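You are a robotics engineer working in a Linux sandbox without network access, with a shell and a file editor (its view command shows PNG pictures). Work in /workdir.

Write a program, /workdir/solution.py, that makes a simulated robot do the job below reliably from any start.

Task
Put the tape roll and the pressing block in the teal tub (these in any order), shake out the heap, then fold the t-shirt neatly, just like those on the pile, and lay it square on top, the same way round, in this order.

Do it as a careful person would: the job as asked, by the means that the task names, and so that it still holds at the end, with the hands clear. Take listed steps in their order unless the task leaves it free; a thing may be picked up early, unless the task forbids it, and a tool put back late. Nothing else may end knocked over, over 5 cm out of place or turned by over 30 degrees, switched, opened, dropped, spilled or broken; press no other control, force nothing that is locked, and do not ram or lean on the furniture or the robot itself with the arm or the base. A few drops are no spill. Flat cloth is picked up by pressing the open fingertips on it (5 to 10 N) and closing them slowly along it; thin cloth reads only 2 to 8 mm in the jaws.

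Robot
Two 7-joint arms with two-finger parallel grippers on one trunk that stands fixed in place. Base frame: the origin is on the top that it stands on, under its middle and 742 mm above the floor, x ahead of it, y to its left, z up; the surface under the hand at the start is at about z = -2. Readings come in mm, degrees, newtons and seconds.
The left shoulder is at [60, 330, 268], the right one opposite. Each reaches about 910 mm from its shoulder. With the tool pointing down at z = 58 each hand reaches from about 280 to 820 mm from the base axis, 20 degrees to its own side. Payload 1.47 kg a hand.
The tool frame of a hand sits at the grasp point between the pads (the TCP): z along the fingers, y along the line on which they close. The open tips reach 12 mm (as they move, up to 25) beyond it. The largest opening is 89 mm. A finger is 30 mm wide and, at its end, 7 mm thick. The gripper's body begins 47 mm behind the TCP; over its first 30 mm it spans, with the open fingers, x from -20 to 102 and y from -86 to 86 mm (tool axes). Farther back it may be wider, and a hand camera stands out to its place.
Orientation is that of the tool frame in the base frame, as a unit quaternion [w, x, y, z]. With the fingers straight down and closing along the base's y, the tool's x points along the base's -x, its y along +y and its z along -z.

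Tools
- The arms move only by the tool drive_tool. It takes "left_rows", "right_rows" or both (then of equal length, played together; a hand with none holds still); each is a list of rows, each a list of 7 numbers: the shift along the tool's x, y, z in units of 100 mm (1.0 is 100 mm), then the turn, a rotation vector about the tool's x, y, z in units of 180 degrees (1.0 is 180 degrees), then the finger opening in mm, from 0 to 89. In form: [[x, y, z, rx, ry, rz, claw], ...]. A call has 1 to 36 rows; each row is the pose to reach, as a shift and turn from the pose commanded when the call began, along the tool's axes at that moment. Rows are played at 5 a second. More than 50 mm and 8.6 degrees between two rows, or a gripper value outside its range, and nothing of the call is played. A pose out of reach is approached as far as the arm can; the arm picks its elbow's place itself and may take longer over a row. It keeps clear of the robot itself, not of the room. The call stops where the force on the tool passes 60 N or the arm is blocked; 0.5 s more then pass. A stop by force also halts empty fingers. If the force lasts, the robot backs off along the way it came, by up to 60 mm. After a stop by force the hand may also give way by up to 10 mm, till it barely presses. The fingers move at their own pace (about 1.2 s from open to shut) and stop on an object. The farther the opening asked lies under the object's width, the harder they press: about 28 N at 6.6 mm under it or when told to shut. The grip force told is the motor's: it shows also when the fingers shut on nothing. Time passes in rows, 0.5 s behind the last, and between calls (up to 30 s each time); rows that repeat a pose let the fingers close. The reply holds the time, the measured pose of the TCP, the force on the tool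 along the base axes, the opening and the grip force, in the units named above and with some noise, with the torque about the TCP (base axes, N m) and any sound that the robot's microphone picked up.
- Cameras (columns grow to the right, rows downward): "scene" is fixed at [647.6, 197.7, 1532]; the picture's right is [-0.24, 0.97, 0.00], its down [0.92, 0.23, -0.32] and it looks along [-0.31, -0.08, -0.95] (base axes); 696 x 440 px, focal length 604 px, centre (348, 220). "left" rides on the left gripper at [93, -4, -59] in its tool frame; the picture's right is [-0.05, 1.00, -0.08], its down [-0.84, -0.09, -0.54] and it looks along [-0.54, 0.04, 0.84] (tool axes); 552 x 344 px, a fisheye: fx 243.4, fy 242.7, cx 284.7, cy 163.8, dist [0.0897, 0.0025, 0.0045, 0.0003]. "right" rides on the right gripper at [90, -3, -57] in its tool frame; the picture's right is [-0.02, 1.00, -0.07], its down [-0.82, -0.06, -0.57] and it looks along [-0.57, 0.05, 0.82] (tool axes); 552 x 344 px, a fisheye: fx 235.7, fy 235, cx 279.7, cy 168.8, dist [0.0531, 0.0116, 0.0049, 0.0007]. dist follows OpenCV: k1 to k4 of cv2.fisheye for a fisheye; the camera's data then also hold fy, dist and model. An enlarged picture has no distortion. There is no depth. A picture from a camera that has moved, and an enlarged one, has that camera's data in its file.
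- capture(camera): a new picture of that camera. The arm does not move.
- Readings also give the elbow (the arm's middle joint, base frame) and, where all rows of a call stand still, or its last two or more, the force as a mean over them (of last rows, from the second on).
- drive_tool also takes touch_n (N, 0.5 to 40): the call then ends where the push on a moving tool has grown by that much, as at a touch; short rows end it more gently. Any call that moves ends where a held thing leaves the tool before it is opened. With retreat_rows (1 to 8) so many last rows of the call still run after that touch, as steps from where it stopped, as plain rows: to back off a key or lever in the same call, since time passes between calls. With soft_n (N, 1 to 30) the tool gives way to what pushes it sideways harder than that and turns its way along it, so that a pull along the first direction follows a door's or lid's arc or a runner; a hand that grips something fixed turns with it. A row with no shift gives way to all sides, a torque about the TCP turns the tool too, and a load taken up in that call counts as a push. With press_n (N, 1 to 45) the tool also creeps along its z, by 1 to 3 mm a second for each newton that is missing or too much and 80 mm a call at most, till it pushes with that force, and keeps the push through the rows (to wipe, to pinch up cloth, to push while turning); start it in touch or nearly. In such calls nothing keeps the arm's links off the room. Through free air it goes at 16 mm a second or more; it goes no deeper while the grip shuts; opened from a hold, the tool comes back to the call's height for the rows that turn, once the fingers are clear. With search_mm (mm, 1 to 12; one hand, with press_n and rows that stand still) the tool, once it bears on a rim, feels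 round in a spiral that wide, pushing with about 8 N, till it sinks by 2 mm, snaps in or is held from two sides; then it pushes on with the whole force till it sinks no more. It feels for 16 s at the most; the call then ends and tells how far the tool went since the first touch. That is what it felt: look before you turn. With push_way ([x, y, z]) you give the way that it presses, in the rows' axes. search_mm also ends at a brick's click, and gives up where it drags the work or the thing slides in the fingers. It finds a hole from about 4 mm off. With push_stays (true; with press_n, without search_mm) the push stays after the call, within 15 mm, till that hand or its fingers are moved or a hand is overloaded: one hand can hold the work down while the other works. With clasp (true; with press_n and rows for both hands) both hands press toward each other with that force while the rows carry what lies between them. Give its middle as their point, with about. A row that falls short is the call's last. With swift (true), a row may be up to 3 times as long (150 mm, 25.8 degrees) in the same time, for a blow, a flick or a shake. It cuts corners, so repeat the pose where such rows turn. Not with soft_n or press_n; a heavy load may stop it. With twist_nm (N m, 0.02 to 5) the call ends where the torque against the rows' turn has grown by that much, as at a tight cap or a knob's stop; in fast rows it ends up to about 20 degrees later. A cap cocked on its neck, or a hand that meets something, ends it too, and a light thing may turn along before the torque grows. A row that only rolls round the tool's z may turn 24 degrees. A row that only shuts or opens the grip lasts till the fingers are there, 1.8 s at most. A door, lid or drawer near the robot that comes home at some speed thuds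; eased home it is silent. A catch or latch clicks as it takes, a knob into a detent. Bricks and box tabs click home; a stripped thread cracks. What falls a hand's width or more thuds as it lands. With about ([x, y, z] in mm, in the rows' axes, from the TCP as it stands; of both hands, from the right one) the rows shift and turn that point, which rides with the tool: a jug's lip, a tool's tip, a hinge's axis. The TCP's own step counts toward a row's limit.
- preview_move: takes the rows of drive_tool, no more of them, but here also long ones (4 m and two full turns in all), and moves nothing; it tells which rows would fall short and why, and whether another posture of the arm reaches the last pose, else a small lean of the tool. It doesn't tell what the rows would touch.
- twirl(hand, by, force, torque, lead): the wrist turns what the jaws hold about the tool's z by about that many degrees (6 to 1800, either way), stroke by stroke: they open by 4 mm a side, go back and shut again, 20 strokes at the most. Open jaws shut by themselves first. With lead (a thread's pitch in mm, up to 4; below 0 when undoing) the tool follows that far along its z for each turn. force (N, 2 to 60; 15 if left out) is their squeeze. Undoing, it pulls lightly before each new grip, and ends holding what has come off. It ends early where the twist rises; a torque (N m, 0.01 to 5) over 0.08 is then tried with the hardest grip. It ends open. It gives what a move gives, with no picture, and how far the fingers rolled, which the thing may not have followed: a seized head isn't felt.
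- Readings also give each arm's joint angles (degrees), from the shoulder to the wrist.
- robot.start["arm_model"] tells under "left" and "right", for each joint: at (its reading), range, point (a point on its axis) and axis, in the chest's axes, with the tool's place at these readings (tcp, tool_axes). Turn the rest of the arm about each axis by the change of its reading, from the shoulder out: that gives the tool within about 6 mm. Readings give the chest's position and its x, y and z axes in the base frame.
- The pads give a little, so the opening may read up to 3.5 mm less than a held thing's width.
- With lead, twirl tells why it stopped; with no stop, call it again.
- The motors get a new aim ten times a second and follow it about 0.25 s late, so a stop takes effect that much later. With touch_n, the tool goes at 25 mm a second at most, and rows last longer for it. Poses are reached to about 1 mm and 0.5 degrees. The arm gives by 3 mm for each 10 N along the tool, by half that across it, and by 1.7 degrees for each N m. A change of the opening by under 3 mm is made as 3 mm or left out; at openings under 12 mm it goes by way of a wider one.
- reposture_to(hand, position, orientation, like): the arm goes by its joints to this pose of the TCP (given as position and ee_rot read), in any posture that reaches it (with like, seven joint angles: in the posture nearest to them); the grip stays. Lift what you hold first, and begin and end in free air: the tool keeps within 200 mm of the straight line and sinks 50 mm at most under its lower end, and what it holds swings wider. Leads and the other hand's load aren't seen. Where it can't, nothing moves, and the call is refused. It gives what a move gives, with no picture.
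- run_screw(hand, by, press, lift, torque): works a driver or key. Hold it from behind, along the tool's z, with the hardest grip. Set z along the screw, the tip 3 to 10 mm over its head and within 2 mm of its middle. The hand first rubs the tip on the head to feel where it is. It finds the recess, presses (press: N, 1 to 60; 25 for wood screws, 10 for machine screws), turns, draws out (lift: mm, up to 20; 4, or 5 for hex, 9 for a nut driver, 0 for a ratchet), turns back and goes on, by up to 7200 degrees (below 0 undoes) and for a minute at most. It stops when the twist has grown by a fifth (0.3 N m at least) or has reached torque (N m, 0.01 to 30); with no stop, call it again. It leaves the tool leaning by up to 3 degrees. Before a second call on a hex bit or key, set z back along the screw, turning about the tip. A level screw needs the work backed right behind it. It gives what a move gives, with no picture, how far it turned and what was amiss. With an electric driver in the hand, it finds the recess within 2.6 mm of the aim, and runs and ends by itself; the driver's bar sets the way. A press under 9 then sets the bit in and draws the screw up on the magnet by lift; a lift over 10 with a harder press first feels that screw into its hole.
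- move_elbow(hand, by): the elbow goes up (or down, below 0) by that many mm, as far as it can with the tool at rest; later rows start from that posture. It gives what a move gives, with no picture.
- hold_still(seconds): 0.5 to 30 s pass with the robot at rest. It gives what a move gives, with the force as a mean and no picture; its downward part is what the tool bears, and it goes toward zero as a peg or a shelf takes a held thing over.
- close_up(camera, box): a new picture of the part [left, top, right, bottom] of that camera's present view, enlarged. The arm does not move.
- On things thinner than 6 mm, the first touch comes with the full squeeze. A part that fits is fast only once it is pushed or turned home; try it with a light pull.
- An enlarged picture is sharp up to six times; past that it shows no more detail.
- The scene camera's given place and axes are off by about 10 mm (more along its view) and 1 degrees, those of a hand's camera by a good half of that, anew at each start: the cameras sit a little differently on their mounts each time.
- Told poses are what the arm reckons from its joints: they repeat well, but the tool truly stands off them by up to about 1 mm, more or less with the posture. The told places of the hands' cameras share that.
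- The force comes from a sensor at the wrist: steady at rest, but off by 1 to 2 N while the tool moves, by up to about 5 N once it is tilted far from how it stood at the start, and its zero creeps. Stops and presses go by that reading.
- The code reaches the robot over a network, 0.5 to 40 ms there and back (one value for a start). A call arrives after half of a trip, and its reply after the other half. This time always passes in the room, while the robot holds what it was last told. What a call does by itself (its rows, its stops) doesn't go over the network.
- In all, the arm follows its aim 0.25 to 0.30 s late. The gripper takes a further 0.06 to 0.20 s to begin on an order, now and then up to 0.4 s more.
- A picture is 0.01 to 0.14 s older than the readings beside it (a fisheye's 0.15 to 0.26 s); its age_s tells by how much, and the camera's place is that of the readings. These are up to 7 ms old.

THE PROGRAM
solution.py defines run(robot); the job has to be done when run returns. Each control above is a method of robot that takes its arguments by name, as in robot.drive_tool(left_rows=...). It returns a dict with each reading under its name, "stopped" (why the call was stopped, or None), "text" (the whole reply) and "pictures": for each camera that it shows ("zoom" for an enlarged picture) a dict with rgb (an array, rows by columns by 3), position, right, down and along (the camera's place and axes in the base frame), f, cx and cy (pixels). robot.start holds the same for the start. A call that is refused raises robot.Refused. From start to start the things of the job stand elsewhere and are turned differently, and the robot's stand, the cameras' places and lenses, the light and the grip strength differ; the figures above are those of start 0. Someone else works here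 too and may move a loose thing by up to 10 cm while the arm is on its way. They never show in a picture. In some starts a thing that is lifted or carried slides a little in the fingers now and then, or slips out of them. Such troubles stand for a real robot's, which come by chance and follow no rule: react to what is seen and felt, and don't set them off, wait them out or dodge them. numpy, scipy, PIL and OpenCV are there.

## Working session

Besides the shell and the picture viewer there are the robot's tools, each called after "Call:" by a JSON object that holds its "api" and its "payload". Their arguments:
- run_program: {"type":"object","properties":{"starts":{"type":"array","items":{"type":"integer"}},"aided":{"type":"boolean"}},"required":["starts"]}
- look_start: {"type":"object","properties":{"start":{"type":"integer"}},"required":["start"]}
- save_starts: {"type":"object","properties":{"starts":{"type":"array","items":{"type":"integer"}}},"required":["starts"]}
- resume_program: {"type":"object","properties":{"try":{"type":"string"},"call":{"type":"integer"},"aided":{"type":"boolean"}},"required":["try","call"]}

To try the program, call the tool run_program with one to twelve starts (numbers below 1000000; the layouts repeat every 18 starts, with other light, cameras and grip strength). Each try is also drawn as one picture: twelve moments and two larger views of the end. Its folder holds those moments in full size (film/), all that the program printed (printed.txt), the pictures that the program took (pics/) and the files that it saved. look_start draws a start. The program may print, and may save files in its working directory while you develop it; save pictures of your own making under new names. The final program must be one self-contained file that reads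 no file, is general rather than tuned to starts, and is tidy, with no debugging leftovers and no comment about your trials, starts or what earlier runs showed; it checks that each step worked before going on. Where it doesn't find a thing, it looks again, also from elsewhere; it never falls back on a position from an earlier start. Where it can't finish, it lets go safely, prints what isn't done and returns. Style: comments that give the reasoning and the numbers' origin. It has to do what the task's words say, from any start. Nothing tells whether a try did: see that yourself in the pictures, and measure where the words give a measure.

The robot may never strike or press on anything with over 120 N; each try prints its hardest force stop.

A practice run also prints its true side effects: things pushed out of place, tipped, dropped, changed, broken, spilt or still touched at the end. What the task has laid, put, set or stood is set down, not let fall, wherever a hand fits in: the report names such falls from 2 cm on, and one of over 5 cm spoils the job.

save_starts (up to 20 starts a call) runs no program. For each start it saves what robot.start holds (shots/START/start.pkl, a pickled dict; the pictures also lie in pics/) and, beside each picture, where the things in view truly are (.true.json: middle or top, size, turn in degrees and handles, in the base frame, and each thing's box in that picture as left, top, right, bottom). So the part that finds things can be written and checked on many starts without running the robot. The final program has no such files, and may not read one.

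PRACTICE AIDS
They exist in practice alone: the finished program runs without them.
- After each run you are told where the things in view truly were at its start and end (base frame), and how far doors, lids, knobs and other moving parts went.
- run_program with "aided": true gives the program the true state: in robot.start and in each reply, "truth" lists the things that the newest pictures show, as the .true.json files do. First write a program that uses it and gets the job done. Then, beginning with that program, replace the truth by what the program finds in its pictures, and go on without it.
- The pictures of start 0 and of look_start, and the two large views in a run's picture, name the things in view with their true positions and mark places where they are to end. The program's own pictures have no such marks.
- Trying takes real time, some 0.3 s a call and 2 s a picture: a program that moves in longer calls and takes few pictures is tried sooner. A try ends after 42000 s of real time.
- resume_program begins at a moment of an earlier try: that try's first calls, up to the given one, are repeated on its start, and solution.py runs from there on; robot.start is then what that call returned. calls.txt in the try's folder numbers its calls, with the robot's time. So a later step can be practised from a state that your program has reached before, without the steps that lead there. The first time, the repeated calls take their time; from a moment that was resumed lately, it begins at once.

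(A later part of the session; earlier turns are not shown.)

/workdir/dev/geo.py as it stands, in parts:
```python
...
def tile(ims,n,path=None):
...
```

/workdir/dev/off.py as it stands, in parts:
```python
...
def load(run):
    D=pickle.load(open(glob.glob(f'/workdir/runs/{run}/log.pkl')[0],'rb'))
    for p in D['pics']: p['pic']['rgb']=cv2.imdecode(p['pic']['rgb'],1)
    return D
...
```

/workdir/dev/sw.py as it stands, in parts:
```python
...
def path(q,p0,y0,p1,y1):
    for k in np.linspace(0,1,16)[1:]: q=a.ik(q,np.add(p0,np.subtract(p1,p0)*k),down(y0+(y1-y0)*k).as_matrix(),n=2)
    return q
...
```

```bash
cd /workdir/dev && cat p2_view.py p3_things.py devlog.py off.py e5.py
```

```text
# ---------------------------------------------------------------- pictures

class View:
    """A picture with its camera; axes holds the picture's right, down and along."""

    def __init__(self, picture):
        self.rgb = np.ascontiguousarray(picture["rgb"], np.uint8)
        self.position = np.array(picture["position"], float)
        self.axes = np.array([picture[k] for k in ("right", "down", "along")], float)
        self.focal = np.array([picture["f"], picture.get("fy", picture["f"])], float)
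        self.centre = np.array([picture["cx"], picture["cy"]], float) - 0.5
        self.dist = picture["dist"] if picture.get("model") == "fisheye" else None
        # In logarithms, shade shifts all three colours alike and drops out of their differences.
        self.log = np.log(cv2.GaussianBlur(self.rgb.astype(np.float32), (0, 0), 0.8) + 3)

    def mounted(self, error):
        """Position and axes if the camera sits off by error (mm and radians, its own axes)."""
        return self.position + error[:3] @ self.axes, cv2.Rodrigues(error[3:])[0] @ self.axes

    def correct(self, error):
        self.position, self.axes = self.mounted(error)
        return self

    def balance(self, table_points, expected=None):
        """Set red: how much redder than the table each pixel is (NaN where it is black).

        Each camera has its own colour cast, so the table is measured in the picture.
        """
        ratio = self.log[..., 0] - self.log[..., 1]
        ratio[(self.log.max(-1) < np.log(22)) & (ratio < 0.25)] = np.nan
        wood = self.sample(ratio, table_points)
        wood = wood[np.isfinite(wood)]
        level = np.median(wood) if expected is None else expected
        for _ in range(3):
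            alike = wood[np.abs(wood - level) < 0.05]
            level = np.median(alike) if len(alike) > 50 else level
        self.red, self.wood = ratio - level, level
        return self

    def project(self, points):
        own = (np.asarray(points, float) - self.position) @ self.axes.T
        if self.dist is None:
            return self.centre + self.focal * own[..., :2] / np.maximum(own[..., 2:], 1e-3)
        off_axis = np.linalg.norm(own[..., :2], axis=-1, keepdims=True) + 1e-9
        angle = np.arctan2(off_axis, own[..., 2:])
        bent = angle * np.polyval([*self.dist[::-1], 1.0], angle ** 2)
        return self.centre + self.focal * bent * own[..., :2] / off_axis

    def sample(self, image, points):
        """An image of this view's size, read at a 2-D array of points; NaN outside."""
        pixels = self.project(points).astype(np.float32)
        return cv2.remap(image.astype(np.float32), pixels, None, cv2.INTER_LINEAR,
                         borderValue=(np.nan,) * 4)


def find_front_edge(views):
    """The table's frame: its origin lies on the front edge, straight ahead of the robot.

    Table and floor are both wood, but only a line in the table's own plane
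    shows at the same place to all cameras.
    """
    xs, ys = np.arange(400, 800, 3.0), np.arange(-550, 450, 8.0)
    best = (0.0, None)
    for angle in np.arange(-14, 14.1, 0.5):
        x = xs[:, None] - np.tan(np.radians(angle)) * ys
        points = np.stack([x, x * 0 + ys, x * 0], -1)
        score = 1.0
        for view in views:
            colour = view.sample(view.log, points)
            colour[~(colour.max(-1) > np.log(45))] = np.nan       # black fingers and corners
            jump = np.clip(colour[3:] - colour[:-3], -0.15, 0.15)
            seen = np.isfinite(jump[..., 0]).sum(1)
            line = np.linalg.norm(np.nansum(jump, 1), axis=-1) / (seen + 10)
            # The cameras' errors shift the line by a centimetre or two between them.
            score = score * (line + ndimage.maximum_filter1d(line, 9) + 0.02)
        if score.max() > best[0]:
            best = (score.max(), Frame([xs[score.argmax()] + 4.5, 0], angle))
    return best[1]


def grid(frame, first, second, step):
    """Points of the table's plane, step mm apart, over these ranges of a frame's axes."""
    own = np.meshgrid(np.arange(*first, step), np.arange(*second, step), indexing="ij")
    return frame.to_base(np.stack(own, -1))


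def mount_errors(shots, table):
    """How each hand's camera sits off its stated mount, from (hand, view) pairs.

    Features are matched between views from above; with the right mounts, the
    two rays to a feature meet.
    """
    plane = at_height(grid(table, (-560, 0), (-520, 520), 1.3), 20)
    sift, features = cv2.SIFT_create(1500, contrastThreshold=0.008), []
    for hand, view in shots:
        grey = view.sample(view.log.mean(-1), plane)
        usable = ndimage.binary_erosion(np.isfinite(grey), iterations=6)
        grey = np.nan_to_num(128 + 90 * (grey - np.nanmedian(grey)), nan=128)
        keys, looks = sift.detectAndCompute(np.clip(grey, 0, 255).astype(np.uint8),
                                            usable.astype(np.uint8))
        places = table.to_base(np.array([k.pt[::-1] for k in keys]) * 1.3 + [-560, -520])
        features.append((places, looks, (at_height(places, 20) - view.position) @ view.axes.T))
    pairs, matcher = [], cv2.BFMatcher()
    for a, (places_a, looks_a, rays_a) in enumerate(features):
        for b, (places_b, looks_b, rays_b) in enumerate(features[:a]):
            near = np.linalg.norm(places_a[:, None] - places_b, axis=2) < 70
            found = [(m[0].queryIdx, m[0].trainIdx)
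                     for m in matcher.knnMatch(looks_a, looks_b, 2, near.astype(np.uint8))
                     if len(m) == 2 and m[0].distance < min(0.7 * m[1].distance, 230)]
            if found:
                i, j = np.array(found).T
                pairs.append((a, b, rays_a[i], rays_b[j]))
    spread = np.array([4, 4, 5, 0.01, 0.01, 0.01])      # the stated errors of the mounts

    def misses(scaled):
        errors = dict(zip(HANDS, scaled.reshape(2, 6) * spread))
        cameras = [view.mounted(errors[hand]) for hand, view in shots]
        parts = [0.5 * scaled]
        for a, b, rays_a, rays_b in pairs:
            across = np.cross(rays_a @ cameras[a][1], rays_b @ cameras[b][1])
            parts.append(across @ (cameras[a][0] - cameras[b][0]) / np.linalg.norm(across, axis=1))
        return np.concatenate(parts)

    scaled = np.zeros(12)
    for tolerance in (5.0, 2.0, 0.8):
        scaled = least_squares(misses, scaled, loss="cauchy", f_scale=tolerance).x
    note('calib', len(misses(scaled)), int((abs(misses(scaled))<1.5).sum()), float(np.median(abs(misses(scaled)))), scaled)  #dev
    return dict(zip(HANDS, scaled.reshape(2, 6) * spread))


# ---------------------------------------------------------------- the rigid things and the pile
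#
# Sizes are the things' usual ones in mm; the fits find what they are this time.

BLOCK_SIZE, BLOCK_HEIGHT = (116.0, 44.0), 36.0
TAPE_HEIGHT = 20.0
TUB_HEIGHT, TUB_WALL, TUB_FLOOR = 41.0, 6.0, 4.0     # the wall counts the rim's lip
PILE_HEIGHT = 46.0                                   # a board and two folded shirts
# How much redder than the table, as log(red / green): about half of each thing's contrast.
CLOTH_RED, BLOCK_RED, TUB_RED = 0.14, 0.07, -0.3


class Box(Frame):
    """A thing with a rectangular footprint; its length lies along the first axis."""

    def __init__(self, origin, angle, size, height):
        super().__init__(origin, angle)
        self.size, self.height = np.array(size, float), height

    def corners(self, margin=0.0):
        return self.to_base([[1, 1], [-1, 1], [-1, -1], [1, -1]] * (self.size / 2 + margin))

    def solid(self, foot, margin=0.0):
        return np.vstack([at_height(self.corners(margin), z) for z in (foot, foot + self.height)])

    def distance(self, points):
        """How far points lie outside the footprint (below 0: inside)."""
        return (np.abs(self.to_own(points)) - self.size / 2).max(-1)


def box_round(points, height):
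    origin, size, angle = cv2.minAreaRect(np.asarray(points, np.float32))
    if size[0] < size[1]:
        size, angle = size[::-1], angle + 90
    return Box(origin, wrap(angle, 180), size, height)


def disc(radius):
    return cv2.getStructuringElement(cv2.MORPH_ELLIPSE, (2 * int(radius) + 1,) * 2)


def opened(mask, radius):
    return cv2.morphologyEx(mask.astype(np.uint8), cv2.MORPH_OPEN, disc(radius)) > 0


def closed(mask, radius):
    mask = cv2.morphologyEx(mask.astype(np.uint8), cv2.MORPH_CLOSE, disc(radius))
    return ndimage.binary_fill_holes(mask)


def blobs(mask, least=1):
    """The connected parts of a mask, the largest first."""
    labels, _ = ndimage.label(mask)
    areas = np.bincount(labels.ravel())[1:]
    return [labels == k + 1 for k in np.argsort(-areas) if areas[k] >= least]


def border(mask, plane):
    """The points of a plane's grid that outline a mask, in order."""
    lines, _ = cv2.findContours(mask.astype(np.uint8), cv2.RETR_EXTERNAL, cv2.CHAIN_APPROX_NONE)
    if not lines:
        return np.zeros((0, 2))
    columns, rows = np.vstack(lines)[:, 0].T
    return plane[rows, columns]


def redness(views, plane, z):
    """What all views that see a point agree on: the weakest of their contrasts."""
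    each = np.array([view.sample(view.red, at_height(plane, z)) for view in views])
    weakest = np.nan_to_num(np.abs(each), nan=9).argmin(0)
    return np.nan_to_num(np.take_along_axis(each, weakest[None], 0)[0])


def fit_box(view, guess, foot, level):
    """Refine a box so that its silhouette runs where the view's redness passes level."""
    half, top = guess.size / 2 + 40, foot + guess.height
    plane = grid(guess, (-half[0], half[0]), (-half[1], half[1]), 0.7)
    red = view.sample(view.red, at_height(plane, top))
    mask = closed(opened(red / level > 1, 2), 2)
    seen = ndimage.binary_erosion(np.isfinite(red), iterations=4)
    points = plane[mask & ~ndimage.binary_erosion(mask) & seen]
    points = points[np.abs(guess.distance(points)) < 22]
    if len(points) < guess.size.sum():
        return None

    def misses(values):
        rays = Box(values[:2], values[2], values[3:], guess.height).solid(foot) - view.position
        shadow = view.position[:2] + rays[:, :2] * (top - view.position[2]) / rays[:, 2:]
        normals = towards(values[2] + np.arange(0, 360, 10)).T
        return (points @ normals.T - (shadow @ normals.T).max(0)).max(1)

    values = np.r_[guess.origin, guess.angle, guess.size]
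    for tolerance in (4.0, 1.0):
        values = least_squares(misses, values, loss="cauchy", f_scale=tolerance).x
    # Half of the circumference has to be there, and about the size that was expected.
    if (np.abs(misses(values)) < 2).sum() * 0.7 < values[3:].sum() \
            or np.abs(values[3:] - guess.size).max() > 25:
        return None
    return Box(values[:2], values[2], values[3:], guess.height)


def find_tub(views, plane, foot):
    """The large teal patch."""
    teal = closed(opened(redness(views, plane, foot + TUB_HEIGHT) < TUB_RED, 1), 6)
    for part in blobs(teal, 2000):
        tub = box_round(plane[part], TUB_HEIGHT)
        if 160 < tub.size[0] < 250 and 110 < tub.size[1] < 190:
            return tub
    return None


def find_block(views, plane, foot):
    """A reddish bar of the block's size with none of that colour beside it (2 mm grid)."""
    red = np.clip(redness(views, plane, foot + BLOCK_HEIGHT) / (2 * BLOCK_RED), 0, 1)
    offsets = plane[:81, :81] - plane[40, 40]
    best = (0.45, None)
    for angle in range(-90, 90, 6):
        along, across = np.moveaxis(Frame([0, 0], angle).to_own(offsets), -1, 0)
        parts = [(abs(along) < 52) & (abs(across) < 17), (abs(abs(along) - 73) < 6) & (abs(across) < 17),
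                 (abs(along) < 52) & (abs(across - 33) < 5), (abs(along) < 52) & (abs(across + 33) < 5)]
        inside, ends, left, right = (
            cv2.filter2D(red, -1, (part / part.sum()).astype(np.float32)) for part in parts)
        score = inside - 0.3 * ends - 0.3 * (left + right) - 0.3 * np.maximum(left, right)
        if score.max() > best[0]:
            centre = plane[np.unravel_index(score.argmax(), score.shape)]
            best = (score.max(), Box(centre, angle, BLOCK_SIZE, BLOCK_HEIGHT))
    note('block score', round(float(best[0]),2))  #dev
    return best[1]


def find_tape(views, plane, foot):
    """The middle of a ring with a dark hole.

    The glossy face may mirror a lamp and lose its colour, so the hole counts most.
    """
    top, spokes = foot + TAPE_HEIGHT, towards(np.arange(0, 360, 30)).T
    view = views[-1]
    bright = view.log[..., 0]
    light = cv2.GaussianBlur(view.sample(bright, at_height(plane, top)), (0, 0), 0.7)
    red = np.clip(redness(views, plane, top), -0.05, 0.15)

    def round_about(image, radius):
        return np.array([ndimage.shift(image, s * radius / 2, order=0, cval=np.nan) for s in spokes])

    hole = np.sort(round_about(light, 18) - round_about(light, 8), axis=0)[1]
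    ring = round_about(red, 18).mean(0) - np.median(round_about(red, 38), axis=0)
    score = np.nan_to_num(np.minimum(hole, 0.4) + 3 * ring) * (hole > 0.05)
    score *= np.median(round_about(red, 18), axis=0) > 0
    note('tape score', round(float(score.max()),2))  #dev
    if score.max() < 0.5:
        return None
    centre = plane[np.unravel_index(score.argmax(), score.shape)]
    spokes, radii = towards(np.arange(0, 360, 10)).T, np.arange(5, 19, 0.25)
    for _ in range(3):
        profile = np.exp(view.sample(bright, at_height(centre + spokes[:, None] * radii[:, None], top)))
        rim = radii[np.nan_to_num(ndimage.gaussian_filter1d(profile, 2, order=1)).argmax(1)]
        circle = np.c_[spokes, np.ones(len(spokes))]
        centre = centre + least_squares(lambda v: circle @ v - rim, [0, 0, 12], loss="soft_l1").x[:2]
    return centre


def find_pile(views, plane, foot):
    """The patch of cloth that is a rectangle with a print on it."""
    cloth = opened(redness(views, plane, foot + PILE_HEIGHT) > CLOTH_RED, 1)
    best = (0.84, None)
    for part in blobs(opened(closed(cloth, 2), 12), 6000):
        pile = box_round(plane[part], PILE_HEIGHT)
        filled = part.sum() * 4 / pile.size.prod() + min((part & ~cloth).sum() / part.sum(), 0.05)
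        if filled > best[0] and pile.size[0] < 270:
            best = (filled, pile)
    return best[1]


def measure_pile(view, guess, foot):
    """The top shirt, seen from above, with the first axis from its collar to its fold."""
    plane = grid(guess, (-150, 150), (-135, 135), 1.0)
    parts = blobs(opened(closed(redness([view], plane, foot + PILE_HEIGHT) > CLOTH_RED, 2), 2), 20000)
    if not parts:
        return None
    pile = box_round(plane[parts[0]], PILE_HEIGHT)
    # The neckline and the sloping shoulders leave the collar's end of the rectangle emptier.
    along = pile.to_own(plane[parts[0]])[:, 0]
    end = pile.size[0] / 2 - 20
    if (along > end).sum() < (along < -end).sum():
        pile = Box(pile.origin, wrap(pile.angle + 180), pile.size, PILE_HEIGHT)
    return pile


# ---- development only: records calls and notes
import time as _time, pickle as _pickle, sys as _sys
class Rec:
    def __init__(s, robot):
        s._r=robot; s.start=robot.start; s.Refused=robot.Refused; s.t0=_time.time(); s.calls=[]; s.truth=robot.start.get('truth'); s.f=open('log.txt','w'); s.n=0; s.now=robot.start['time']; s.pics=[]
        s.things={t['name']:t for t in reversed(s.truth or [])}
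        global REC; REC=s
    def __getattr__(s, name):
        def call(**kw):
            f=_sys._getframe(1); st=[]
            while f and len(st)<3:
                if f.f_code.co_name not in ('go','<dictcomp>','<listcomp>','<genexpr>'): st.append(f.f_code.co_name)
                f=f.f_back
            r=getattr(s._r,name)(**kw); s.n+=1
            if r.get('truth'): s.truth=r['truth']; s.things.update({t['name']:t for t in reversed(s.truth)})
            for c,p in r.get('pictures',{}).items():
                s.pics.append(dict(n=s.n,cam=kw.get('camera'),where=st,things=dict(s.things),pic={**p,'rgb':cv2.imencode('.png',np.ascontiguousarray(p['rgb']))[1]}))
            s.calls.append((name,st,kw,{k:v for k,v in r.items() if k!='pictures'}))
            if 'left_position' in r:
                s.now=r['time']; i=lambda v:','.join(str(int(round(x))) for x in v)
                ex=[l for l in r['text'].split('\n') if not l.startswith(('time','left','right','chest','stopped'))]
                t=s.things.get('orange t-shirt')
                s.f.write(f"  #{s.n} {r['time']:.1f}|{_time.time()-s.t0:.0f} {'<'.join(st[:2])} "+' '.join(f"{h[0]}[{i(r[h+'_position'])}]F{i(r[h+'_contact_force'])} w{r[h+'_gripper_width']}" for h in HANDS)+f" {(r.get('stopped') or '')[:110]} {ex or ''}"+(f" T {' '.join(i(c) for c in t.get('own_corners',[]))} n{i(t.get('neck',[]))} o{t.get('lies_open')} h{t['top_z']:.0f}" if t else '')+"\n"); s.f.flush()
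            return r
        return call
    def done(s):
        _pickle.dump(dict(calls=s.calls,pics=s.pics,start=s.start),open('log.pkl','wb')); s.f.close()
REC=None
def note(*a):
    t=' '.join(str(np.round(x,1).tolist()) if isinstance(x,(np.ndarray,float,np.floating)) else str(x) for x in a)
    if REC: REC.f.write(f"* #{REC.n} {t}\n"); REC.f.flush()
    else: print(t)
def snap(name,im):
    if REC: cv2.imwrite(f"dbg_{REC.n:03d}_{name}.png",np.ascontiguousarray(im[...,::-1]) if im.ndim==3 else im)
_run=run
def run(robot):
    r=Rec(robot)
    try: _run(r)
    except Exception:
        import traceback; note('CRASH',traceback.format_exc()); print(traceback.format_exc()[-300:])
    finally: r.done()
import pickle,glob,os,time,sys
from geo import tile
for _f in sorted(glob.glob('/workdir/dev/p[0-9]_*.py')): exec(compile(open(_f).read(),_f,'exec'))
def note(*a): pass
def snap(*a): pass
def load(run):
    D=pickle.load(open(glob.glob(f'/workdir/runs/{run}/log.pkl')[0],'rb'))
    for p in D['pics']: p['pic']['rgb']=cv2.imdecode(p['pic']['rgb'],1)
    return D
def top(v,z=0,x0=50,x1=650,y0=-500,y1=500,res=2.):
    X,Y=np.meshgrid(np.arange(x1,x0,-res),np.arange(y1,y0,-res),indexing='ij')
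    return np.nan_to_num(v.sample(v.rgb,np.stack([X,Y,X*0+z],-1))).astype(np.uint8)
f=lambda v,d=0:str(np.round(v,d).tolist() if d else np.round(v).astype(int).tolist()).replace(' ','')
def run(robot):
    table=find_front_edge([View(p) for p in robot.start['pictures'].values()]); note('edge',table.origin,table.angle)
    m=Mover(robot,Frame(table.to_base([-780,0]),table.angle))
    X=table.origin[0]
    over={h:np.array([X-180,SIDE[h]*150,430,0,-20,0,OPEN]) for h in HANDS}
    m.go({'right':over['right']})
    for h in ('right','left'): m.take_posture(h,over[h])
    def look():
        m.go({**{h:to() for h in HANDS}})
        for h in HANDS: robot.close_up(camera=h,box=[130,0,430,240]); robot.capture(camera=h)
    m.go(over); look()
    m.go({h:to([X-220,SIDE[h]*270,330],yaw=SIDE[h]*90,lean=[0,0]) if 0 else to([X-190,SIDE[h]*230],330,SIDE[h]*90,[0,-SIDE[h]*12]) for h in HANDS}); look()
    m.go({h:to([X-160,SIDE[h]*170],300,SIDE[h]*180,[10,0]) for h in HANDS}); look()
    m.go({h:to([X-190,SIDE[h]*200],300,SIDE[h]*265,[0,0]) for h in HANDS}); look()
    m.go(over)
    T=robot.things
    for nm in ('teal tub','pressing block','tape roll'):
        t=T[nm]; c=np.array(t.get('centre',t.get('top')))
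        m.go({'right':to(c[:2]+[-50,0],170,-180,[20,0]),'left':to([X-150,300])}); m.go({'right':to()})
        robot.close_up(camera='right',box=[130,0,430,240]); robot.capture(camera='right')
    m.go({'right':to([X-330,-210],60,-90,[0,0])})
    for w in (89,55,30,0):
        m.go({'right':to(z=45,grip=w),'rows':3})
        m.go({'right':to(z=-5),'step':4},touch_n=4); m.go({'right':to(),'rows':5},press_n=6)
        note('touch',w,m.place('right')[2]-T['tape roll']['foot_top_z'][0],tip_reach(w),m.force('right'))
    m.go({'right':to(z=100)})
```

View /workdir/start0/pics/000_scene.png

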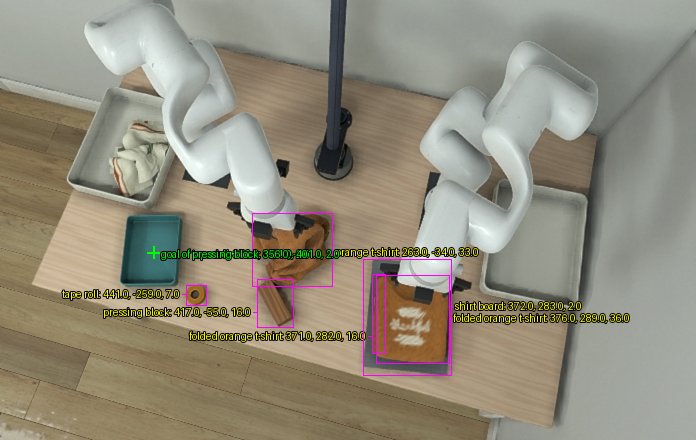

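```bash
cd /workdir && cat dev/e3.py dev/lib0.py dev/geo.py dev/t_obj.py; ls runs/005_start3 runs/005_start3/* | head -60; cat runs/005_start3/log.txt | cut -c1-260 | head -60; cat shots/0/pics/*scene*.true.json | head -c 3000
```

```text
def run(robot):
    b=Bot(robot)
    z0=b.truth('tape roll')['foot_top_z'][0]
    t=shirt(b); c=np.array(t['centre']); oc=np.array(t['corners'])
    C=np.array([320,c[1]*.5-20])
    k=np.argmax(np.linalg.norm((oc-c)[:,:2],axis=1)-oc[:,2]-100*(oc[:,0]>c[0]+50)); d=(oc[k]-c)[:2]; d/=np.linalg.norm(d)
    p=oc[k][:2]-20*d
    A='right'
    view=lambda h:([330,C[1]+SIDE[h]*400,330],down(-SIDE[h]*35,35,-SIDE[h]*100),55)
    b.go({'left':view('left')},tag='view')
    pinch(b,{A:(p,yaw_for(A,np.degrees(np.arctan2(d[1],d[0]))))},z0)
    for it in range(2):
        s=SIDE[A]; B=OTHER[A]
        hi=down(s*60,35,-s*55)
        if it==0: b.go({A:([*C,640],hi)},step=48,tag='lift')
        else:
            b.go({A:([C[0],C[1]+s*100,350],down(s*60)),B:([C[0],C[1]-s*200,300],down(-s*40))},step=48,tag='swap')
            b.go({B:(None,None,55)},{A:([*C,640],hi),B:view(B)},step=48,tag='lift')
        shirt(b); b.cap(B)
        b.go(*[{A:([*C,z],)} for z in (520,640,520,640,640,640)],step=140,swift=True,tag='shake')
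        b.cap(B); b.cap('scene'); t=shirt(b)
        oc=np.array(t['own_corners']); k=np.argmin(oc[:,2]); low=oc[k,2]-z0
        b.go({A:([C[0],C[1]-s*30,640-low+30],)},{A:([C[0]-20,C[1]+s*250,640-low-110],down(s*60,15,-s*55)),'step':35},step=48,tag='drag')
        b.go({B:([C[0]-60,C[1]-s*90,260],down(0))},step=48,tag='look')
        b.cap(B); b.cap('scene'); t=shirt(b)
        q=np.array(t['own_corners'][k]); d=(q-b.pos(A))[:2]; d/=np.linalg.norm(d)
        pinch(b,{B:(q[:2]-20*d,yaw_for(B,np.degrees(np.arctan2(d[1],d[0]))))},z0)
        A=B
    b.go({h:([C[0],C[1]+SIDE[h]*200,350],down(SIDE[h]*10)) for h in HANDS},step=48,tag='both'); shirt(b)
    b.go({h:([C[0],C[1]+SIDE[h]*300,350],) for h in HANDS},step=10,touch_n=3,tag='stretch'); shirt(b)
    for c in ('left','right','scene'): b.cap(c)
    P={h:b.pos(h) for h in HANDS}
    b.go({h:([430,P[h][1]-SIDE[h]*5,300],) for h in HANDS},{h:([200,P[h][1]-SIDE[h]*5,90],) for h in HANDS},step=35,tag='lay'); shirt(b)
    b.go({h:(None,None,50) for h in HANDS},{h:([250,C[1]+SIDE[h]*250,350],down(0)) for h in HANDS},step=48,tag='rel')
    for c in ('left','right','scene'): b.cap(c)
    shirt(b)
    for i in range(3):
        b.last=robot.hold_still(seconds=1); b.log('still')
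import numpy as np, cv2, time, pickle
from scipy.spatial.transform import Rotation as Rot, Slerp
HANDS=('left','right')
def down(yaw=0., lean=0., lean_dir=0.):
    """fingers down; yaw 0: closing along y, camera on -x side. lean: fingers point toward lean_dir"""
    R=Rot.from_euler('z',yaw,degrees=True)*Rot.from_matrix(np.diag([-1.,1,-1]))
    a=np.radians(lean_dir)
    return Rot.from_rotvec(np.radians(lean)*np.array([np.sin(a),-np.cos(a),0]))*R
class Bot:
    def __init__(s,robot):
        s.r=robot; s.last=robot.start; s.grip={h:(89. if s.last[h+'_gripper_width']>85 else 0. if s.last[h+'_grasp_force']>3 else s.last[h+'_gripper_width']) for h in HANDS}
        s.t0=time.time(); s.cmd={h:(s.mpos(h),s.mrot(h)) for h in HANDS}
    def pos(s,h): return s.cmd[h][0].copy()
    def rot(s,h): return s.cmd[h][1]
    def mpos(s,h): return np.array(s.last[h+'_position'],float)
    def mrot(s,h):
        w,x,y,z=s.last[h+'_ee_rot']; return Rot.from_quat([x,y,z,w])
    def log(s,tag):
        L=s.last
        print(f"[{L['time']:.1f}|{time.time()-s.t0:.0f}] {tag}",*[f"{h[0]} {np.round(s.mpos(h)).tolist()} F{L[h+'_contact_force']} w{L[h+'_gripper_width']} g{L[h+'_grasp_force']}" for h in HANDS],(L.get('stopped') or '')[:90],[l for l in L['text'].split(chr(10)) if not l.startswith(('time','left','right','chest','stopped'))],flush=True)
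    def play(s,paths,tag='',**kw):
        n=max(len(p) for p in paths.values())
        for i in range(0,n,36):
            a={}
            for h,p in paths.items():
                p=p+[p[-1]]*(n-len(p)); P,R=s.pos(h),s.rot(h).inv()
                a[h+'_rows']=[[*map(float,R.apply(q-P)/100),*map(float,(R*r).as_rotvec()/np.pi),float(g)] for q,r,g in p[i:i+36]]
                s.grip[h]=a[h+'_rows'][-1][6]
            s.last=s.r.drive_tool(**a,**kw)
            for h,p in paths.items():
                q,r,g=p[min(i+35,len(p)-1)]
                s.cmd[h]=(q if np.linalg.norm(q-s.mpos(h))<2.5 else s.mpos(h), r if np.degrees((r.inv()*s.mrot(h)).magnitude())<1 else s.mrot(h))
            s.log(tag)
            if s.last['stopped']: break
        return s.last
    def go(s,*ways,step=40.,turn=7.5,tag='',**kw):
        """each way: {hand:(pos,rot,grip)}, optional 'n' rows, 'step'"""
        hs=[h for h in HANDS if any(h in w for w in ways)]
        cur={h:(s.pos(h),s.rot(h),s.grip[h]) for h in hs}; paths={h:[] for h in hs}
        for w in ways:
            nxt={}
            for h in hs:
                t=tuple(w.get(h,()))+(None,)*3
                nxt[h]=tuple(c if v is None else v for c,v in zip(cur[h],t)); nxt[h]=(np.array(nxt[h][0],float),)+nxt[h][1:]
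            n=max([w.get('n',1)]+[int(np.ceil(max(np.linalg.norm(nxt[h][0]-cur[h][0])/w.get('step',step),np.degrees((cur[h][1].inv()*nxt[h][1]).magnitude())/turn))) for h in hs])
            for h in hs:
                (p0,r0,g0),(p1,r1,g1)=cur[h],nxt[h]; v=(r0.inv()*r1).as_rotvec()
                paths[h]+=[(p0+(p1-p0)*k/n,r0*Rot.from_rotvec(v*k/n),g0+(g1-g0)*k/n if w.get('slow') else g1) for k in range(1,n+1)]
            cur=nxt
        return s.play(paths,tag,**kw)
    def cap(s,c):
        r=s.r.capture(camera=c); s.last={**s.last,**r}; return r['pictures'][c]
    def zoom(s,c,box):
        r=s.r.close_up(camera=c,box=[int(b) for b in box]); s.last={**s.last,**r}; return r['pictures']['zoom']
    def truth(s,name):
        for t in s.last.get('truth',[]):
            if t['name']==name: return t
SIDE={'left':1,'right':-1}; OTHER={'left':'right','right':'left'}
def ext(w): return np.sqrt(55**2-(35.5-(89-w)/2)**2)-30
def yaw_for(h,close_dir,mid=60):
    """yaw that closes along close_dir (deg), within 90 of the hand's comfortable yaw"""
    m=SIDE[h]*mid
    return (close_dir-90-m+90)%180-90+m
def shirt(b,tag=''):
    t=b.truth('orange t-shirt')
    if t: print('   T',tag,str([t['own_corners'],t['neck'],t['centre'],t['top_z'],t['lies_open']]).replace('.0,',',').replace('.0]',']').replace(' ',''))
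    return t
def pinch(b,targets,z0,w=55,n=7,lift=70):
    b.go({h:([*p[:2],z0+lift+ext(w)],down(y),w) for h,(p,y) in targets.items()},{h:([*p[:2],z0+12+ext(w)],) for h,(p,y) in targets.items()},step=48,turn=8.4,tag='over')
    b.go({**{h:() for h in targets},'n':4},{**{h:(None,None,0) for h in targets},'n':4,'slow':1},press_n=n,tag='pinch')
import numpy as np, cv2, json, pickle
from PIL import Image
def project(p, P):
    P=np.asarray(P,float); d=P-np.asarray(p['position'])
    x=d@np.asarray(p['right']); y=d@np.asarray(p['down']); z=d@np.asarray(p['along'])
    if p.get('model')=='fisheye':
        r=np.hypot(x,y)+1e-9; t=np.arctan2(r,z); k=p['dist']
        td=t*(1+k[0]*t**2+k[1]*t**4+k[2]*t**6+k[3]*t**8)
        return np.stack([p['cx']+p['f']*td*x/r,p['cy']+p.get('fy',p['f'])*td*y/r],-1)
    return np.stack([p['cx']+p['f']*x/z,p['cy']+p.get('fy',p['f'])*y/z],-1)
def ortho(p,z=0,x0=-250,x1=750,y0=-750,y1=750,res=2.0):
    xs=np.arange(x1,x0,-res); ys=np.arange(y1,y0,-res)
    X,Y=np.meshgrid(xs,ys,indexing='ij')
    uv=project(p,np.stack([X,Y,np.full_like(X,z)],-1)).astype(np.float32)
    return cv2.remap(np.ascontiguousarray(p['rgb']),uv[...,0],uv[...,1],cv2.INTER_LINEAR)
def loadpic(path):
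    p=json.load(open(path[:-4]+'.json')); 
    for k in ('position','right','down','along','dist'):
        if k in p: p[k]=np.array(p[k])
    p['rgb']=np.array(Image.open(path).convert('RGB')); return p
def tile(ims,n,path=None):
    h=max(i.shape[0] for i in ims); w=max(i.shape[1] for i in ims)
    W=np.zeros((h*((len(ims)+n-1)//n),w*n,3),np.uint8)
    for k,i in enumerate(ims):
        if i.ndim==2: i=np.dstack([i]*3)
        W[k//n*h:k//n*h+i.shape[0],k%n*w:k%n*w+i.shape[1]]=i
    if path: Image.fromarray(W).save(path)
    return W
import off; from off import *
off.note=lambda *a:print(a[1],end=' ') if 'score' in a[0] else 0
for s in [0,1,2,3,4,5,6,7,8,10,14,17]:
    D=load(f'008_start{s}'); table=find_front_edge([View(p) for p in D['start']['pictures'].values()])
    E=mount_errors([(p['cam'],View(p['pic'])) for p in D['pics'][:16:2]],table)
    T=D['pics'][0]['things']; z=T['tape roll']['foot_top_z'][0]
    tp=at_height(grid(table,(-600,-10),(-450,450),8),0); plane=grid(table,(-480,30),(-560,520),2)
    V=[View(p['pic']).correct(E[p['cam']]).balance(tp) for p in D['pics']]
    print('\n',s,'wood',[f([100*v.wood for v in V[k:16:4]]) for k in range(4)])
    vs=[V[1],V[3]]
    tub=find_tub(vs,plane,z); bl=find_block(vs,plane,z); tape=find_tape([V[2]],plane,z); pile=find_pile(vs,plane,z)
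    tub=fit_box(V[6],tub,z,TUB_RED) or fit_box(V[7],tub,z,TUB_RED); bl=fit_box(V[10],bl,z,BLOCK_RED); pile=measure_pile(V[9],pile,z)
    t=[t for t in D['start']['truth'] if t['name']=='teal tub' and 'top' in t][0]; print('tub',f(tub.origin-t['top'][:2]),f(wrap(tub.angle-t['yaw']+90,180)),f(tub.size-t['size'][::-1]),end=' ')
    t=T['pressing block']; print('block',bl and (f(bl.origin-t['centre'][:2]),f(wrap(bl.angle-t['yaw'],180)),f(bl.size-t['size'][:2])),end=' ')
    print('tape',f(tape-T['tape roll']['centre'][:2]),end=' '); t=T['folded orange t-shirt']; c=np.array(t['corners']); print('pile',f(pile.origin-t['centre'][:2]),f(pile.angle),f(heading(c[2]-c[3])-90),f(pile.size),end='')
runs/005_start3/calls.txt
runs/005_start3/film.png
runs/005_start3/printed.txt
runs/005_start3/solution.py

runs/005_start3:
calls.txt
film
film.png
pics
printed.txt
solution.py

runs/005_start3/film:
00_0s.png
01_9s.png
02_15s.png
03_20s.png
04_20s.png
05_33s.png
06_36s.png
07_41s.png
08_47s.png
09_52s.png
10_57s.png
11_62s.png

runs/005_start3/pics:
000_left.json
000_left.png
000_right.json
000_right.png
000_scene.json
000_scene.png
006_left.json
006_left.png
009_left.json
009_left.png
010_scene.json
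010_scene.png
014_left.json
014_left.png
015_scene.json
015_scene.png
022_right.json
022_right.png
024_right.json
024_right.png
025_scene.json
025_scene.png
029_right.json
029_right.png
030_scene.json
030_scene.png
037_left.json
037_left.png
038_right.json
038_right.png
039_scene.json
039_scene.png
{"time_s": 0.0, "things": [{"name": "tape roll", "centre": [441.0, -259.0, 7.0], "size": [48.0, 48.0, 19.0], "yaw": -97.0, "tilt": 0, "foot_top_z": [-2.0, 17.0], "box": [186, 285, 206, 305]}, {"name": "teal tub", "top": [356.0, -401.0, 2.0], "size": [128.0, 174.0], "yaw": 103.0}, {"name": "pressing block", "centre": [417.0, -55.0, 16.0], "size": [112.0, 43.0, 36.0], "yaw": -136.0, "tilt": 0, "foot_top_z": [-2.0, 34.0], "box": [257, 279, 293, 327]}, {"name": "orange t-shirt", "centre": [263.0, -34.0, 33.0], "corners": [[368.0, -57.0, 0.0], [268.0, 59.0, 5.0], [160.0, -21.0, 5.0], [265.0, -154.0, 10.0]], "top_z": 115.0, "own_corners": [[272.0, 9.0, -1.0], [290.0, -42.0, 0.0], [268.0, -150.0, -1.0], [207.0, 7.0, -1.0]], "lies_open": 0.18, "neck": [261.0, -64.0, 55.0], "box": [252, 213, 332, 286]}, {"name": "folded orange t-shirt", "centre": [376.0, 289.0, 36.0], "corners": [[499.0, 238.0, 37.0], [479.0, 376.0, 36.0], [275.0, 369.0, 42.0], [302.0, 185.0, 44.0]], "top_z": 47.0, "box": [376, 275, 449, 363]}, {"name": "folded orange t-shirt", "centre": [371.0, 282.0, 16.0], "corners": [[491.0, 226.0, 20.0], [477.0, 364.0, 18.0], [275.0, 366.0, 23.0], [293.0, 182.0, 24.0]], "top_z": 26.0, "box": [372, 274, 385, 353]}, {"name": "shirt board", "centre": [372.0, 283.0, 2.0], "size": [207.0, 275.0, 8.0], "yaw": 97.0, "tilt": 0, "foot_top_z": [-2.0, 6.0], "box": [363, 259, 451, 375]}]}cat: runs/005_start3/log.txt: No such file or directory
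```

View /workdir/runs/005_start3/film.png

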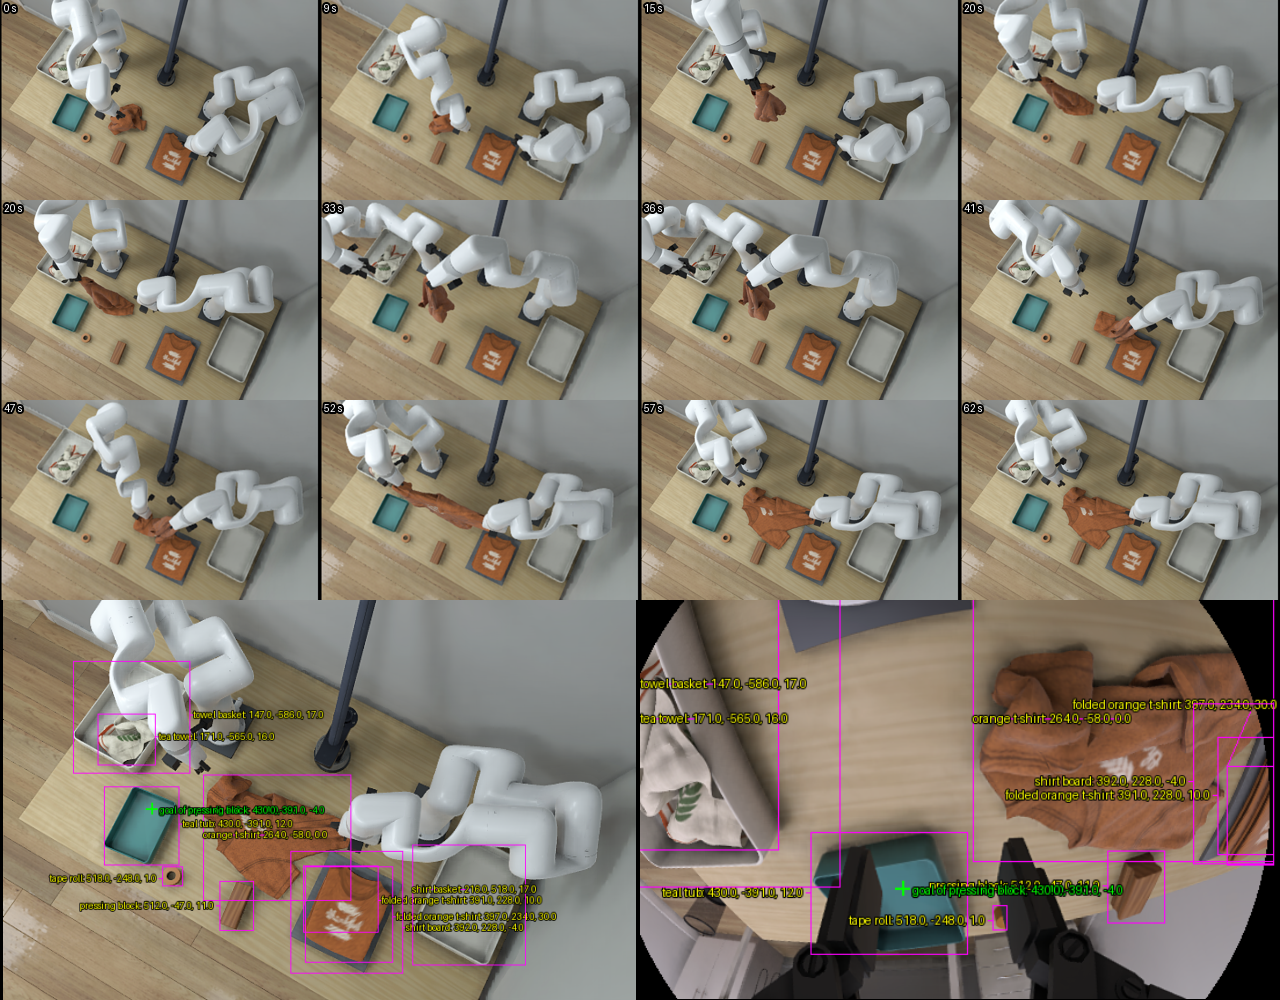

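```bash
cd /workdir && cut -c1-230 runs/005_start3/printed.txt; ls runs/008_start0/pics | grep png | head -40
```

```text
   T  [[[322,-140,-7],[305,-89,-7],[329,19,-7],[387,-140,-7]],[334,-67,48],[332,-97,26],109,0.18]
[2.4|2] view l [340.0, 315.0, 326.0] F[0.1, 0.2, 0.1] w54.8 g0.0 r [376.0, -112.0, 349.0] F[0.1, 0.1, -0.1] w88.8 g0.0 stopped in row 6 (left hand): the arm was blocked (forearm on something outside); the comm ['the left forearm l
[5.0|14] over l [340.0, 315.0, 326.0] F[0.2, 0.2, -0.1] w54.8 g0.1 r [332.0, 4.0, 26.0] F[0.1, 0.1, 0.3] w54.8 g0.2  ['hardest press of base, trunk or arm so far: 52 N', 'stops so far: 1']
[9.3|97] pinch l [340.0, 315.0, 326.0] F[0.2, 0.1, 0.0] w54.8 g0.0 r [334.0, 4.0, 24.0] F[-0.1, -1.6, 7.8] w4.8 g27.5  ['hardest press of base, trunk or arm so far: 52 N', 'stops so far: 1']
[12.5|145] lift l [340.0, 315.0, 326.0] F[0.3, 0.2, 0.0] w54.8 g0.0 r [319.0, -68.0, 637.0] F[0.0, -0.5, 1.1] w4.4 g28.1  ['hardest press of base, trunk or arm so far: 52 N', 'stops so far: 1']
   T  [[[299,12,162],[375,-87,334],[328,-51,615],[292,-64,213]],[284,-108,458],[316,-43,390],634,0.09]
[14.5|172] shake l [340.0, 316.0, 326.0] F[0.0, 0.0, -0.3] w54.8 g0.0 r [320.0, -68.0, 640.0] F[-0.2, -0.7, 0.9] w4.4 g27.8  ['hardest press of base, trunk or arm so far: 52 N', 'stops so far: 1']
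   T  [[[280,-26,158],[384,-51,326],[329,-52,618],[308,-67,209]],[298,-110,458],[319,-43,390],635,0.09]
[17.7|211] drag l [340.0, 315.0, 326.0] F[-0.1, 0.2, -0.2] w54.8 g0.1 r [299.0, -318.0, 363.0] F[-0.1, -0.6, 0.4] w4.4 g27.6  ['hardest press of base, trunk or arm so far: 52 N', 'stops so far: 1']
[20.4|246] look l [260.0, 22.0, 260.0] F[-0.3, 0.0, 0.1] w54.8 g0.1 r [299.0, -318.0, 363.0] F[-0.1, -0.4, 0.3] w4.4 g28.0  ['hardest press of base, trunk or arm so far: 52 N', 'stops so far: 1']
   T  [[[286,-78,-7],[331,-271,38],[304,-309,336],[283,-184,-7]],[271,-330,167],[282,-246,120],357,0.16]
[22.4|270] over l [288.0, -97.0, 26.0] F[0.0, -0.2, -0.3] w54.8 g0.0 r [299.0, -318.0, 363.0] F[-0.2, -0.4, 0.3] w4.4 g27.8  ['hardest press of base, trunk or arm so far: 52 N', 'stops so far: 1']
[26.8|331] pinch l [289.0, -100.0, 19.0] F[0.4, -1.2, 6.7] w3.7 g28.1 r [299.0, -318.0, 363.0] F[-0.2, -0.4, 0.3] w4.4 g28.2  ['hardest press of base, trunk or arm so far: 52 N', 'stops so far: 1']
[29.7|372] swap l [319.0, 29.0, 347.0] F[0.1, 0.1, -0.6] w3.7 g28.2 r [320.0, -269.0, 300.0] F[0.0, -0.1, -0.4] w4.4 g28.5  ['hardest press of base, trunk or arm so far: 52 N', 'stops so far: 1']
[33.2|412] lift l [322.0, -68.0, 641.0] F[-0.2, -0.1, -0.7] w3.7 g28.3 r [332.0, -468.0, 330.0] F[-0.2, -1.4, 0.9] w54.8 g0.0  ['hardest press of base, trunk or arm so far: 52 N', 'stops so far: 1']
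   T  [[[325,-83,623],[378,-135,385],[276,-106,155],[358,-49,307]],[285,-64,213],[322,-99,369],644,0.09]
[35.5|438] shake l [320.0, -68.0, 640.0] F[-0.2, 0.0, -1.0] w3.7 g27.7 r [332.0, -469.0, 330.0] F[0.1, -1.4, 1.0] w54.8 g0.0  ['hardest press of base, trunk or arm so far: 52 N', 'stops so far: 1']
   T  [[[324,-82,623],[368,-145,380],[281,-114,152],[343,-47,303]],[285,-65,209],[321,-97,366],643,0.09]
[38.6|477] drag l [301.0, 181.0, 369.0] F[0.2, 0.0, -0.2] w3.7 g28.2 r [332.0, -468.0, 330.0] F[0.3, -1.5, 1.0] w54.8 g0.1  ['hardest press of base, trunk or arm so far: 52 N', 'stops so far: 1']
[40.6|502] look l [301.0, 180.0, 370.0] F[0.1, 0.0, -0.4] w3.7 g28.3 r [259.0, -158.0, 258.0] F[0.0, 0.0, -0.2] w54.8 g0.1  ['hardest press of base, trunk or arm so far: 52 N', 'stops so far: 1']
   T  [[[300,172,349],[348,86,106],[259,-47,-4],[318,162,41]],[288,51,-7],[304,108,105],368,0.18]
[42.6|525] over l [300.0, 180.0, 370.0] F[0.2, 0.0, -0.4] w3.7 g27.5 r [264.0, -27.0, 27.0] F[0.2, 0.1, 0.2] w54.8 g0.0  ['hardest press of base, trunk or arm so far: 52 N', 'stops so far: 1']
[46.7|570] pinch l [300.0, 180.0, 370.0] F[0.4, -0.1, -0.4] w3.7 g28.0 r [265.0, -24.0, 19.0] F[0.0, 1.1, 7.5] w3.7 g27.4  ['hardest press of base, trunk or arm so far: 52 N', 'stops so far: 1']
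[49.2|607] both l [320.0, 132.0, 350.0] F[0.0, -0.3, -0.3] w3.7 g28.6 r [318.0, -269.0, 348.0] F[0.3, -0.1, 0.0] w3.7 g28.1  ['hardest press of base, trunk or arm so far: 52 N', 'stops so far: 1']
   T  [[[315,132,328],[376,-100,257],[317,-271,324],[344,26,24]],[345,-208,131],[328,-78,218],346,0.25]
[51.9|636] stretch l [320.0, 175.0, 350.0] F[0.0, -2.8, -0.2] w3.7 g27.2 r [319.0, -312.0, 350.0] F[0.0, 2.6, -0.2] w3.7 g27.8 stopped in row 6 (right hand): the force on the tool changed by as much as was asked; the  ['hardest pr
   T  [[[315,175,328],[349,-81,294],[318,-313,326],[332,32,56]],[334,-204,149],[321,-75,255],346,0.22]
[54.9|670] lay l [226.0, 171.0, 113.0] F[0.5, -2.2, -0.7] w3.7 g28.1 r [231.0, -308.0, 118.0] F[-0.1, 1.2, -0.1] w3.7 g28.1  ['hardest press of base, trunk or arm so far: 52 N', 'stops so far: 1']
   T  [[[222,171,92],[262,-81,61],[230,-309,94],[448,34,-5]],[355,-204,-7],[269,-75,43],114,0.54]
[56.8|681] rel l [231.0, 173.0, 161.0] F[0.0, 0.0, -0.1] w50.0 g0.1 r [234.0, -309.0, 153.0] F[0.2, -0.2, -0.1] w50.0 g0.1  ['hardest press of base, trunk or arm so far: 52 N', 'stops so far: 1']
   T  [[[179,190,-6],[279,-51,8],[201,-256,2],[449,34,-5]],[354,-204,-7],[264,-58,0],36,0.57]
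[58.5|684] still l [231.0, 173.0, 161.0] F[0.0, 0.1, 0.0] w50.0 g0.1 r [234.0, -310.0, 153.0] F[0.2, -0.2, -0.1] w50.0 g0.0  ['hardest press of base, trunk or arm so far: 52 N', 'stops so far: 1']
[60.0|685] still l [231.0, 173.0, 161.0] F[0.1, 0.0, 0.0] w50.0 g0.1 r [234.0, -310.0, 153.0] F[0.2, -0.2, -0.1] w50.0 g0.0  ['hardest press of base, trunk or arm so far: 52 N', 'stops so far: 1']
[61.5|686] still l [231.0, 173.0, 161.0] F[0.1, 0.0, -0.1] w50.0 g0.0 r [234.0, -310.0, 153.0] F[0.2, -0.2, -0.1] w50.0 g0.1  ['hardest press of base, trunk or arm so far: 52 N', 'stops so far: 1']
000_left.png
000_right.png
000_scene.png
007_zoom.png
008_left.png
009_zoom.png
010_right.png
013_zoom.png
015_left.png
016_zoom.png
017_right.png
020_zoom.png
021_left.png
022_zoom.png
023_right.png
027_zoom.png
028_left.png
029_zoom.png
030_right.png
```

```bash
cd /workdir/dev && cat > /tmp/a.py <<'E'
import sys; sys.path.insert(0,'/workdir/dev')
from off import *
ims=[]
for s in (0,5,7):
    D=load(f'008_start{s}')
    for k in (4,8,12): ims.append(D['pics'][k]['pic']['rgb'])
    for t in D['start']['truth']:
        if 'fold' in t['name'] or 'board' in t['name']: print(s,t)
tile(ims,3,'/tmp/a.png')
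E
python3 /tmp/a.py | cut -c1-250 | sort -u
```

```text
0 {'name': 'folded orange t-shirt', 'centre': [371.0, 282.0, 16.0], 'corners': [[491.0, 226.0, 20.0], [477.0, 364.0, 18.0], [275.0, 366.0, 23.0], [293.0, 182.0, 24.0]], 'top_z': 26.0}
0 {'name': 'folded orange t-shirt', 'centre': [376.0, 289.0, 36.0], 'corners': [[499.0, 238.0, 37.0], [479.0, 376.0, 36.0], [275.0, 369.0, 42.0], [302.0, 185.0, 44.0]], 'top_z': 47.0}
0 {'name': 'shirt board', 'centre': [372.0, 283.0, 2.0], 'size': [207.0, 275.0, 8.0], 'yaw': 97.0, 'tilt': 0, 'foot_top_z': [-2.0, 6.0]}
5 {'name': 'folded orange t-shirt', 'centre': [387.0, 234.0, 11.0], 'corners': [[484.0, 142.0, 14.0], [455.0, 343.0, 18.0], [275.0, 296.0, 19.0], [349.0, 107.0, 15.0]], 'top_z': 22.0}
5 {'name': 'folded orange t-shirt', 'centre': [394.0, 231.0, 31.0], 'corners': [[496.0, 142.0, 32.0], [457.0, 343.0, 37.0], [280.0, 288.0, 39.0], [363.0, 101.0, 32.0]], 'top_z': 42.0}
5 {'name': 'shirt board', 'centre': [387.0, 234.0, -2.0], 'size': [208.0, 276.0, 8.0], 'yaw': 16.0, 'tilt': 0, 'foot_top_z': [-6.0, 2.0]}
7 {'name': 'folded orange t-shirt', 'centre': [300.0, 273.0, 15.0], 'corners': [[420.0, 216.0, 18.0], [407.0, 355.0, 17.0], [204.0, 357.0, 22.0], [221.0, 173.0, 23.0]], 'top_z': 25.0}
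7 {'name': 'folded orange t-shirt', 'centre': [305.0, 280.0, 35.0], 'corners': [[428.0, 229.0, 36.0], [408.0, 367.0, 35.0], [204.0, 360.0, 41.0], [230.0, 176.0, 42.0]], 'top_z': 45.0}
7 {'name': 'shirt board', 'centre': [301.0, 274.0, 1.0], 'size': [236.0, 250.0, 8.0], 'yaw': 97.0, 'tilt': 0, 'foot_top_z': [-3.0, 5.0]}
```

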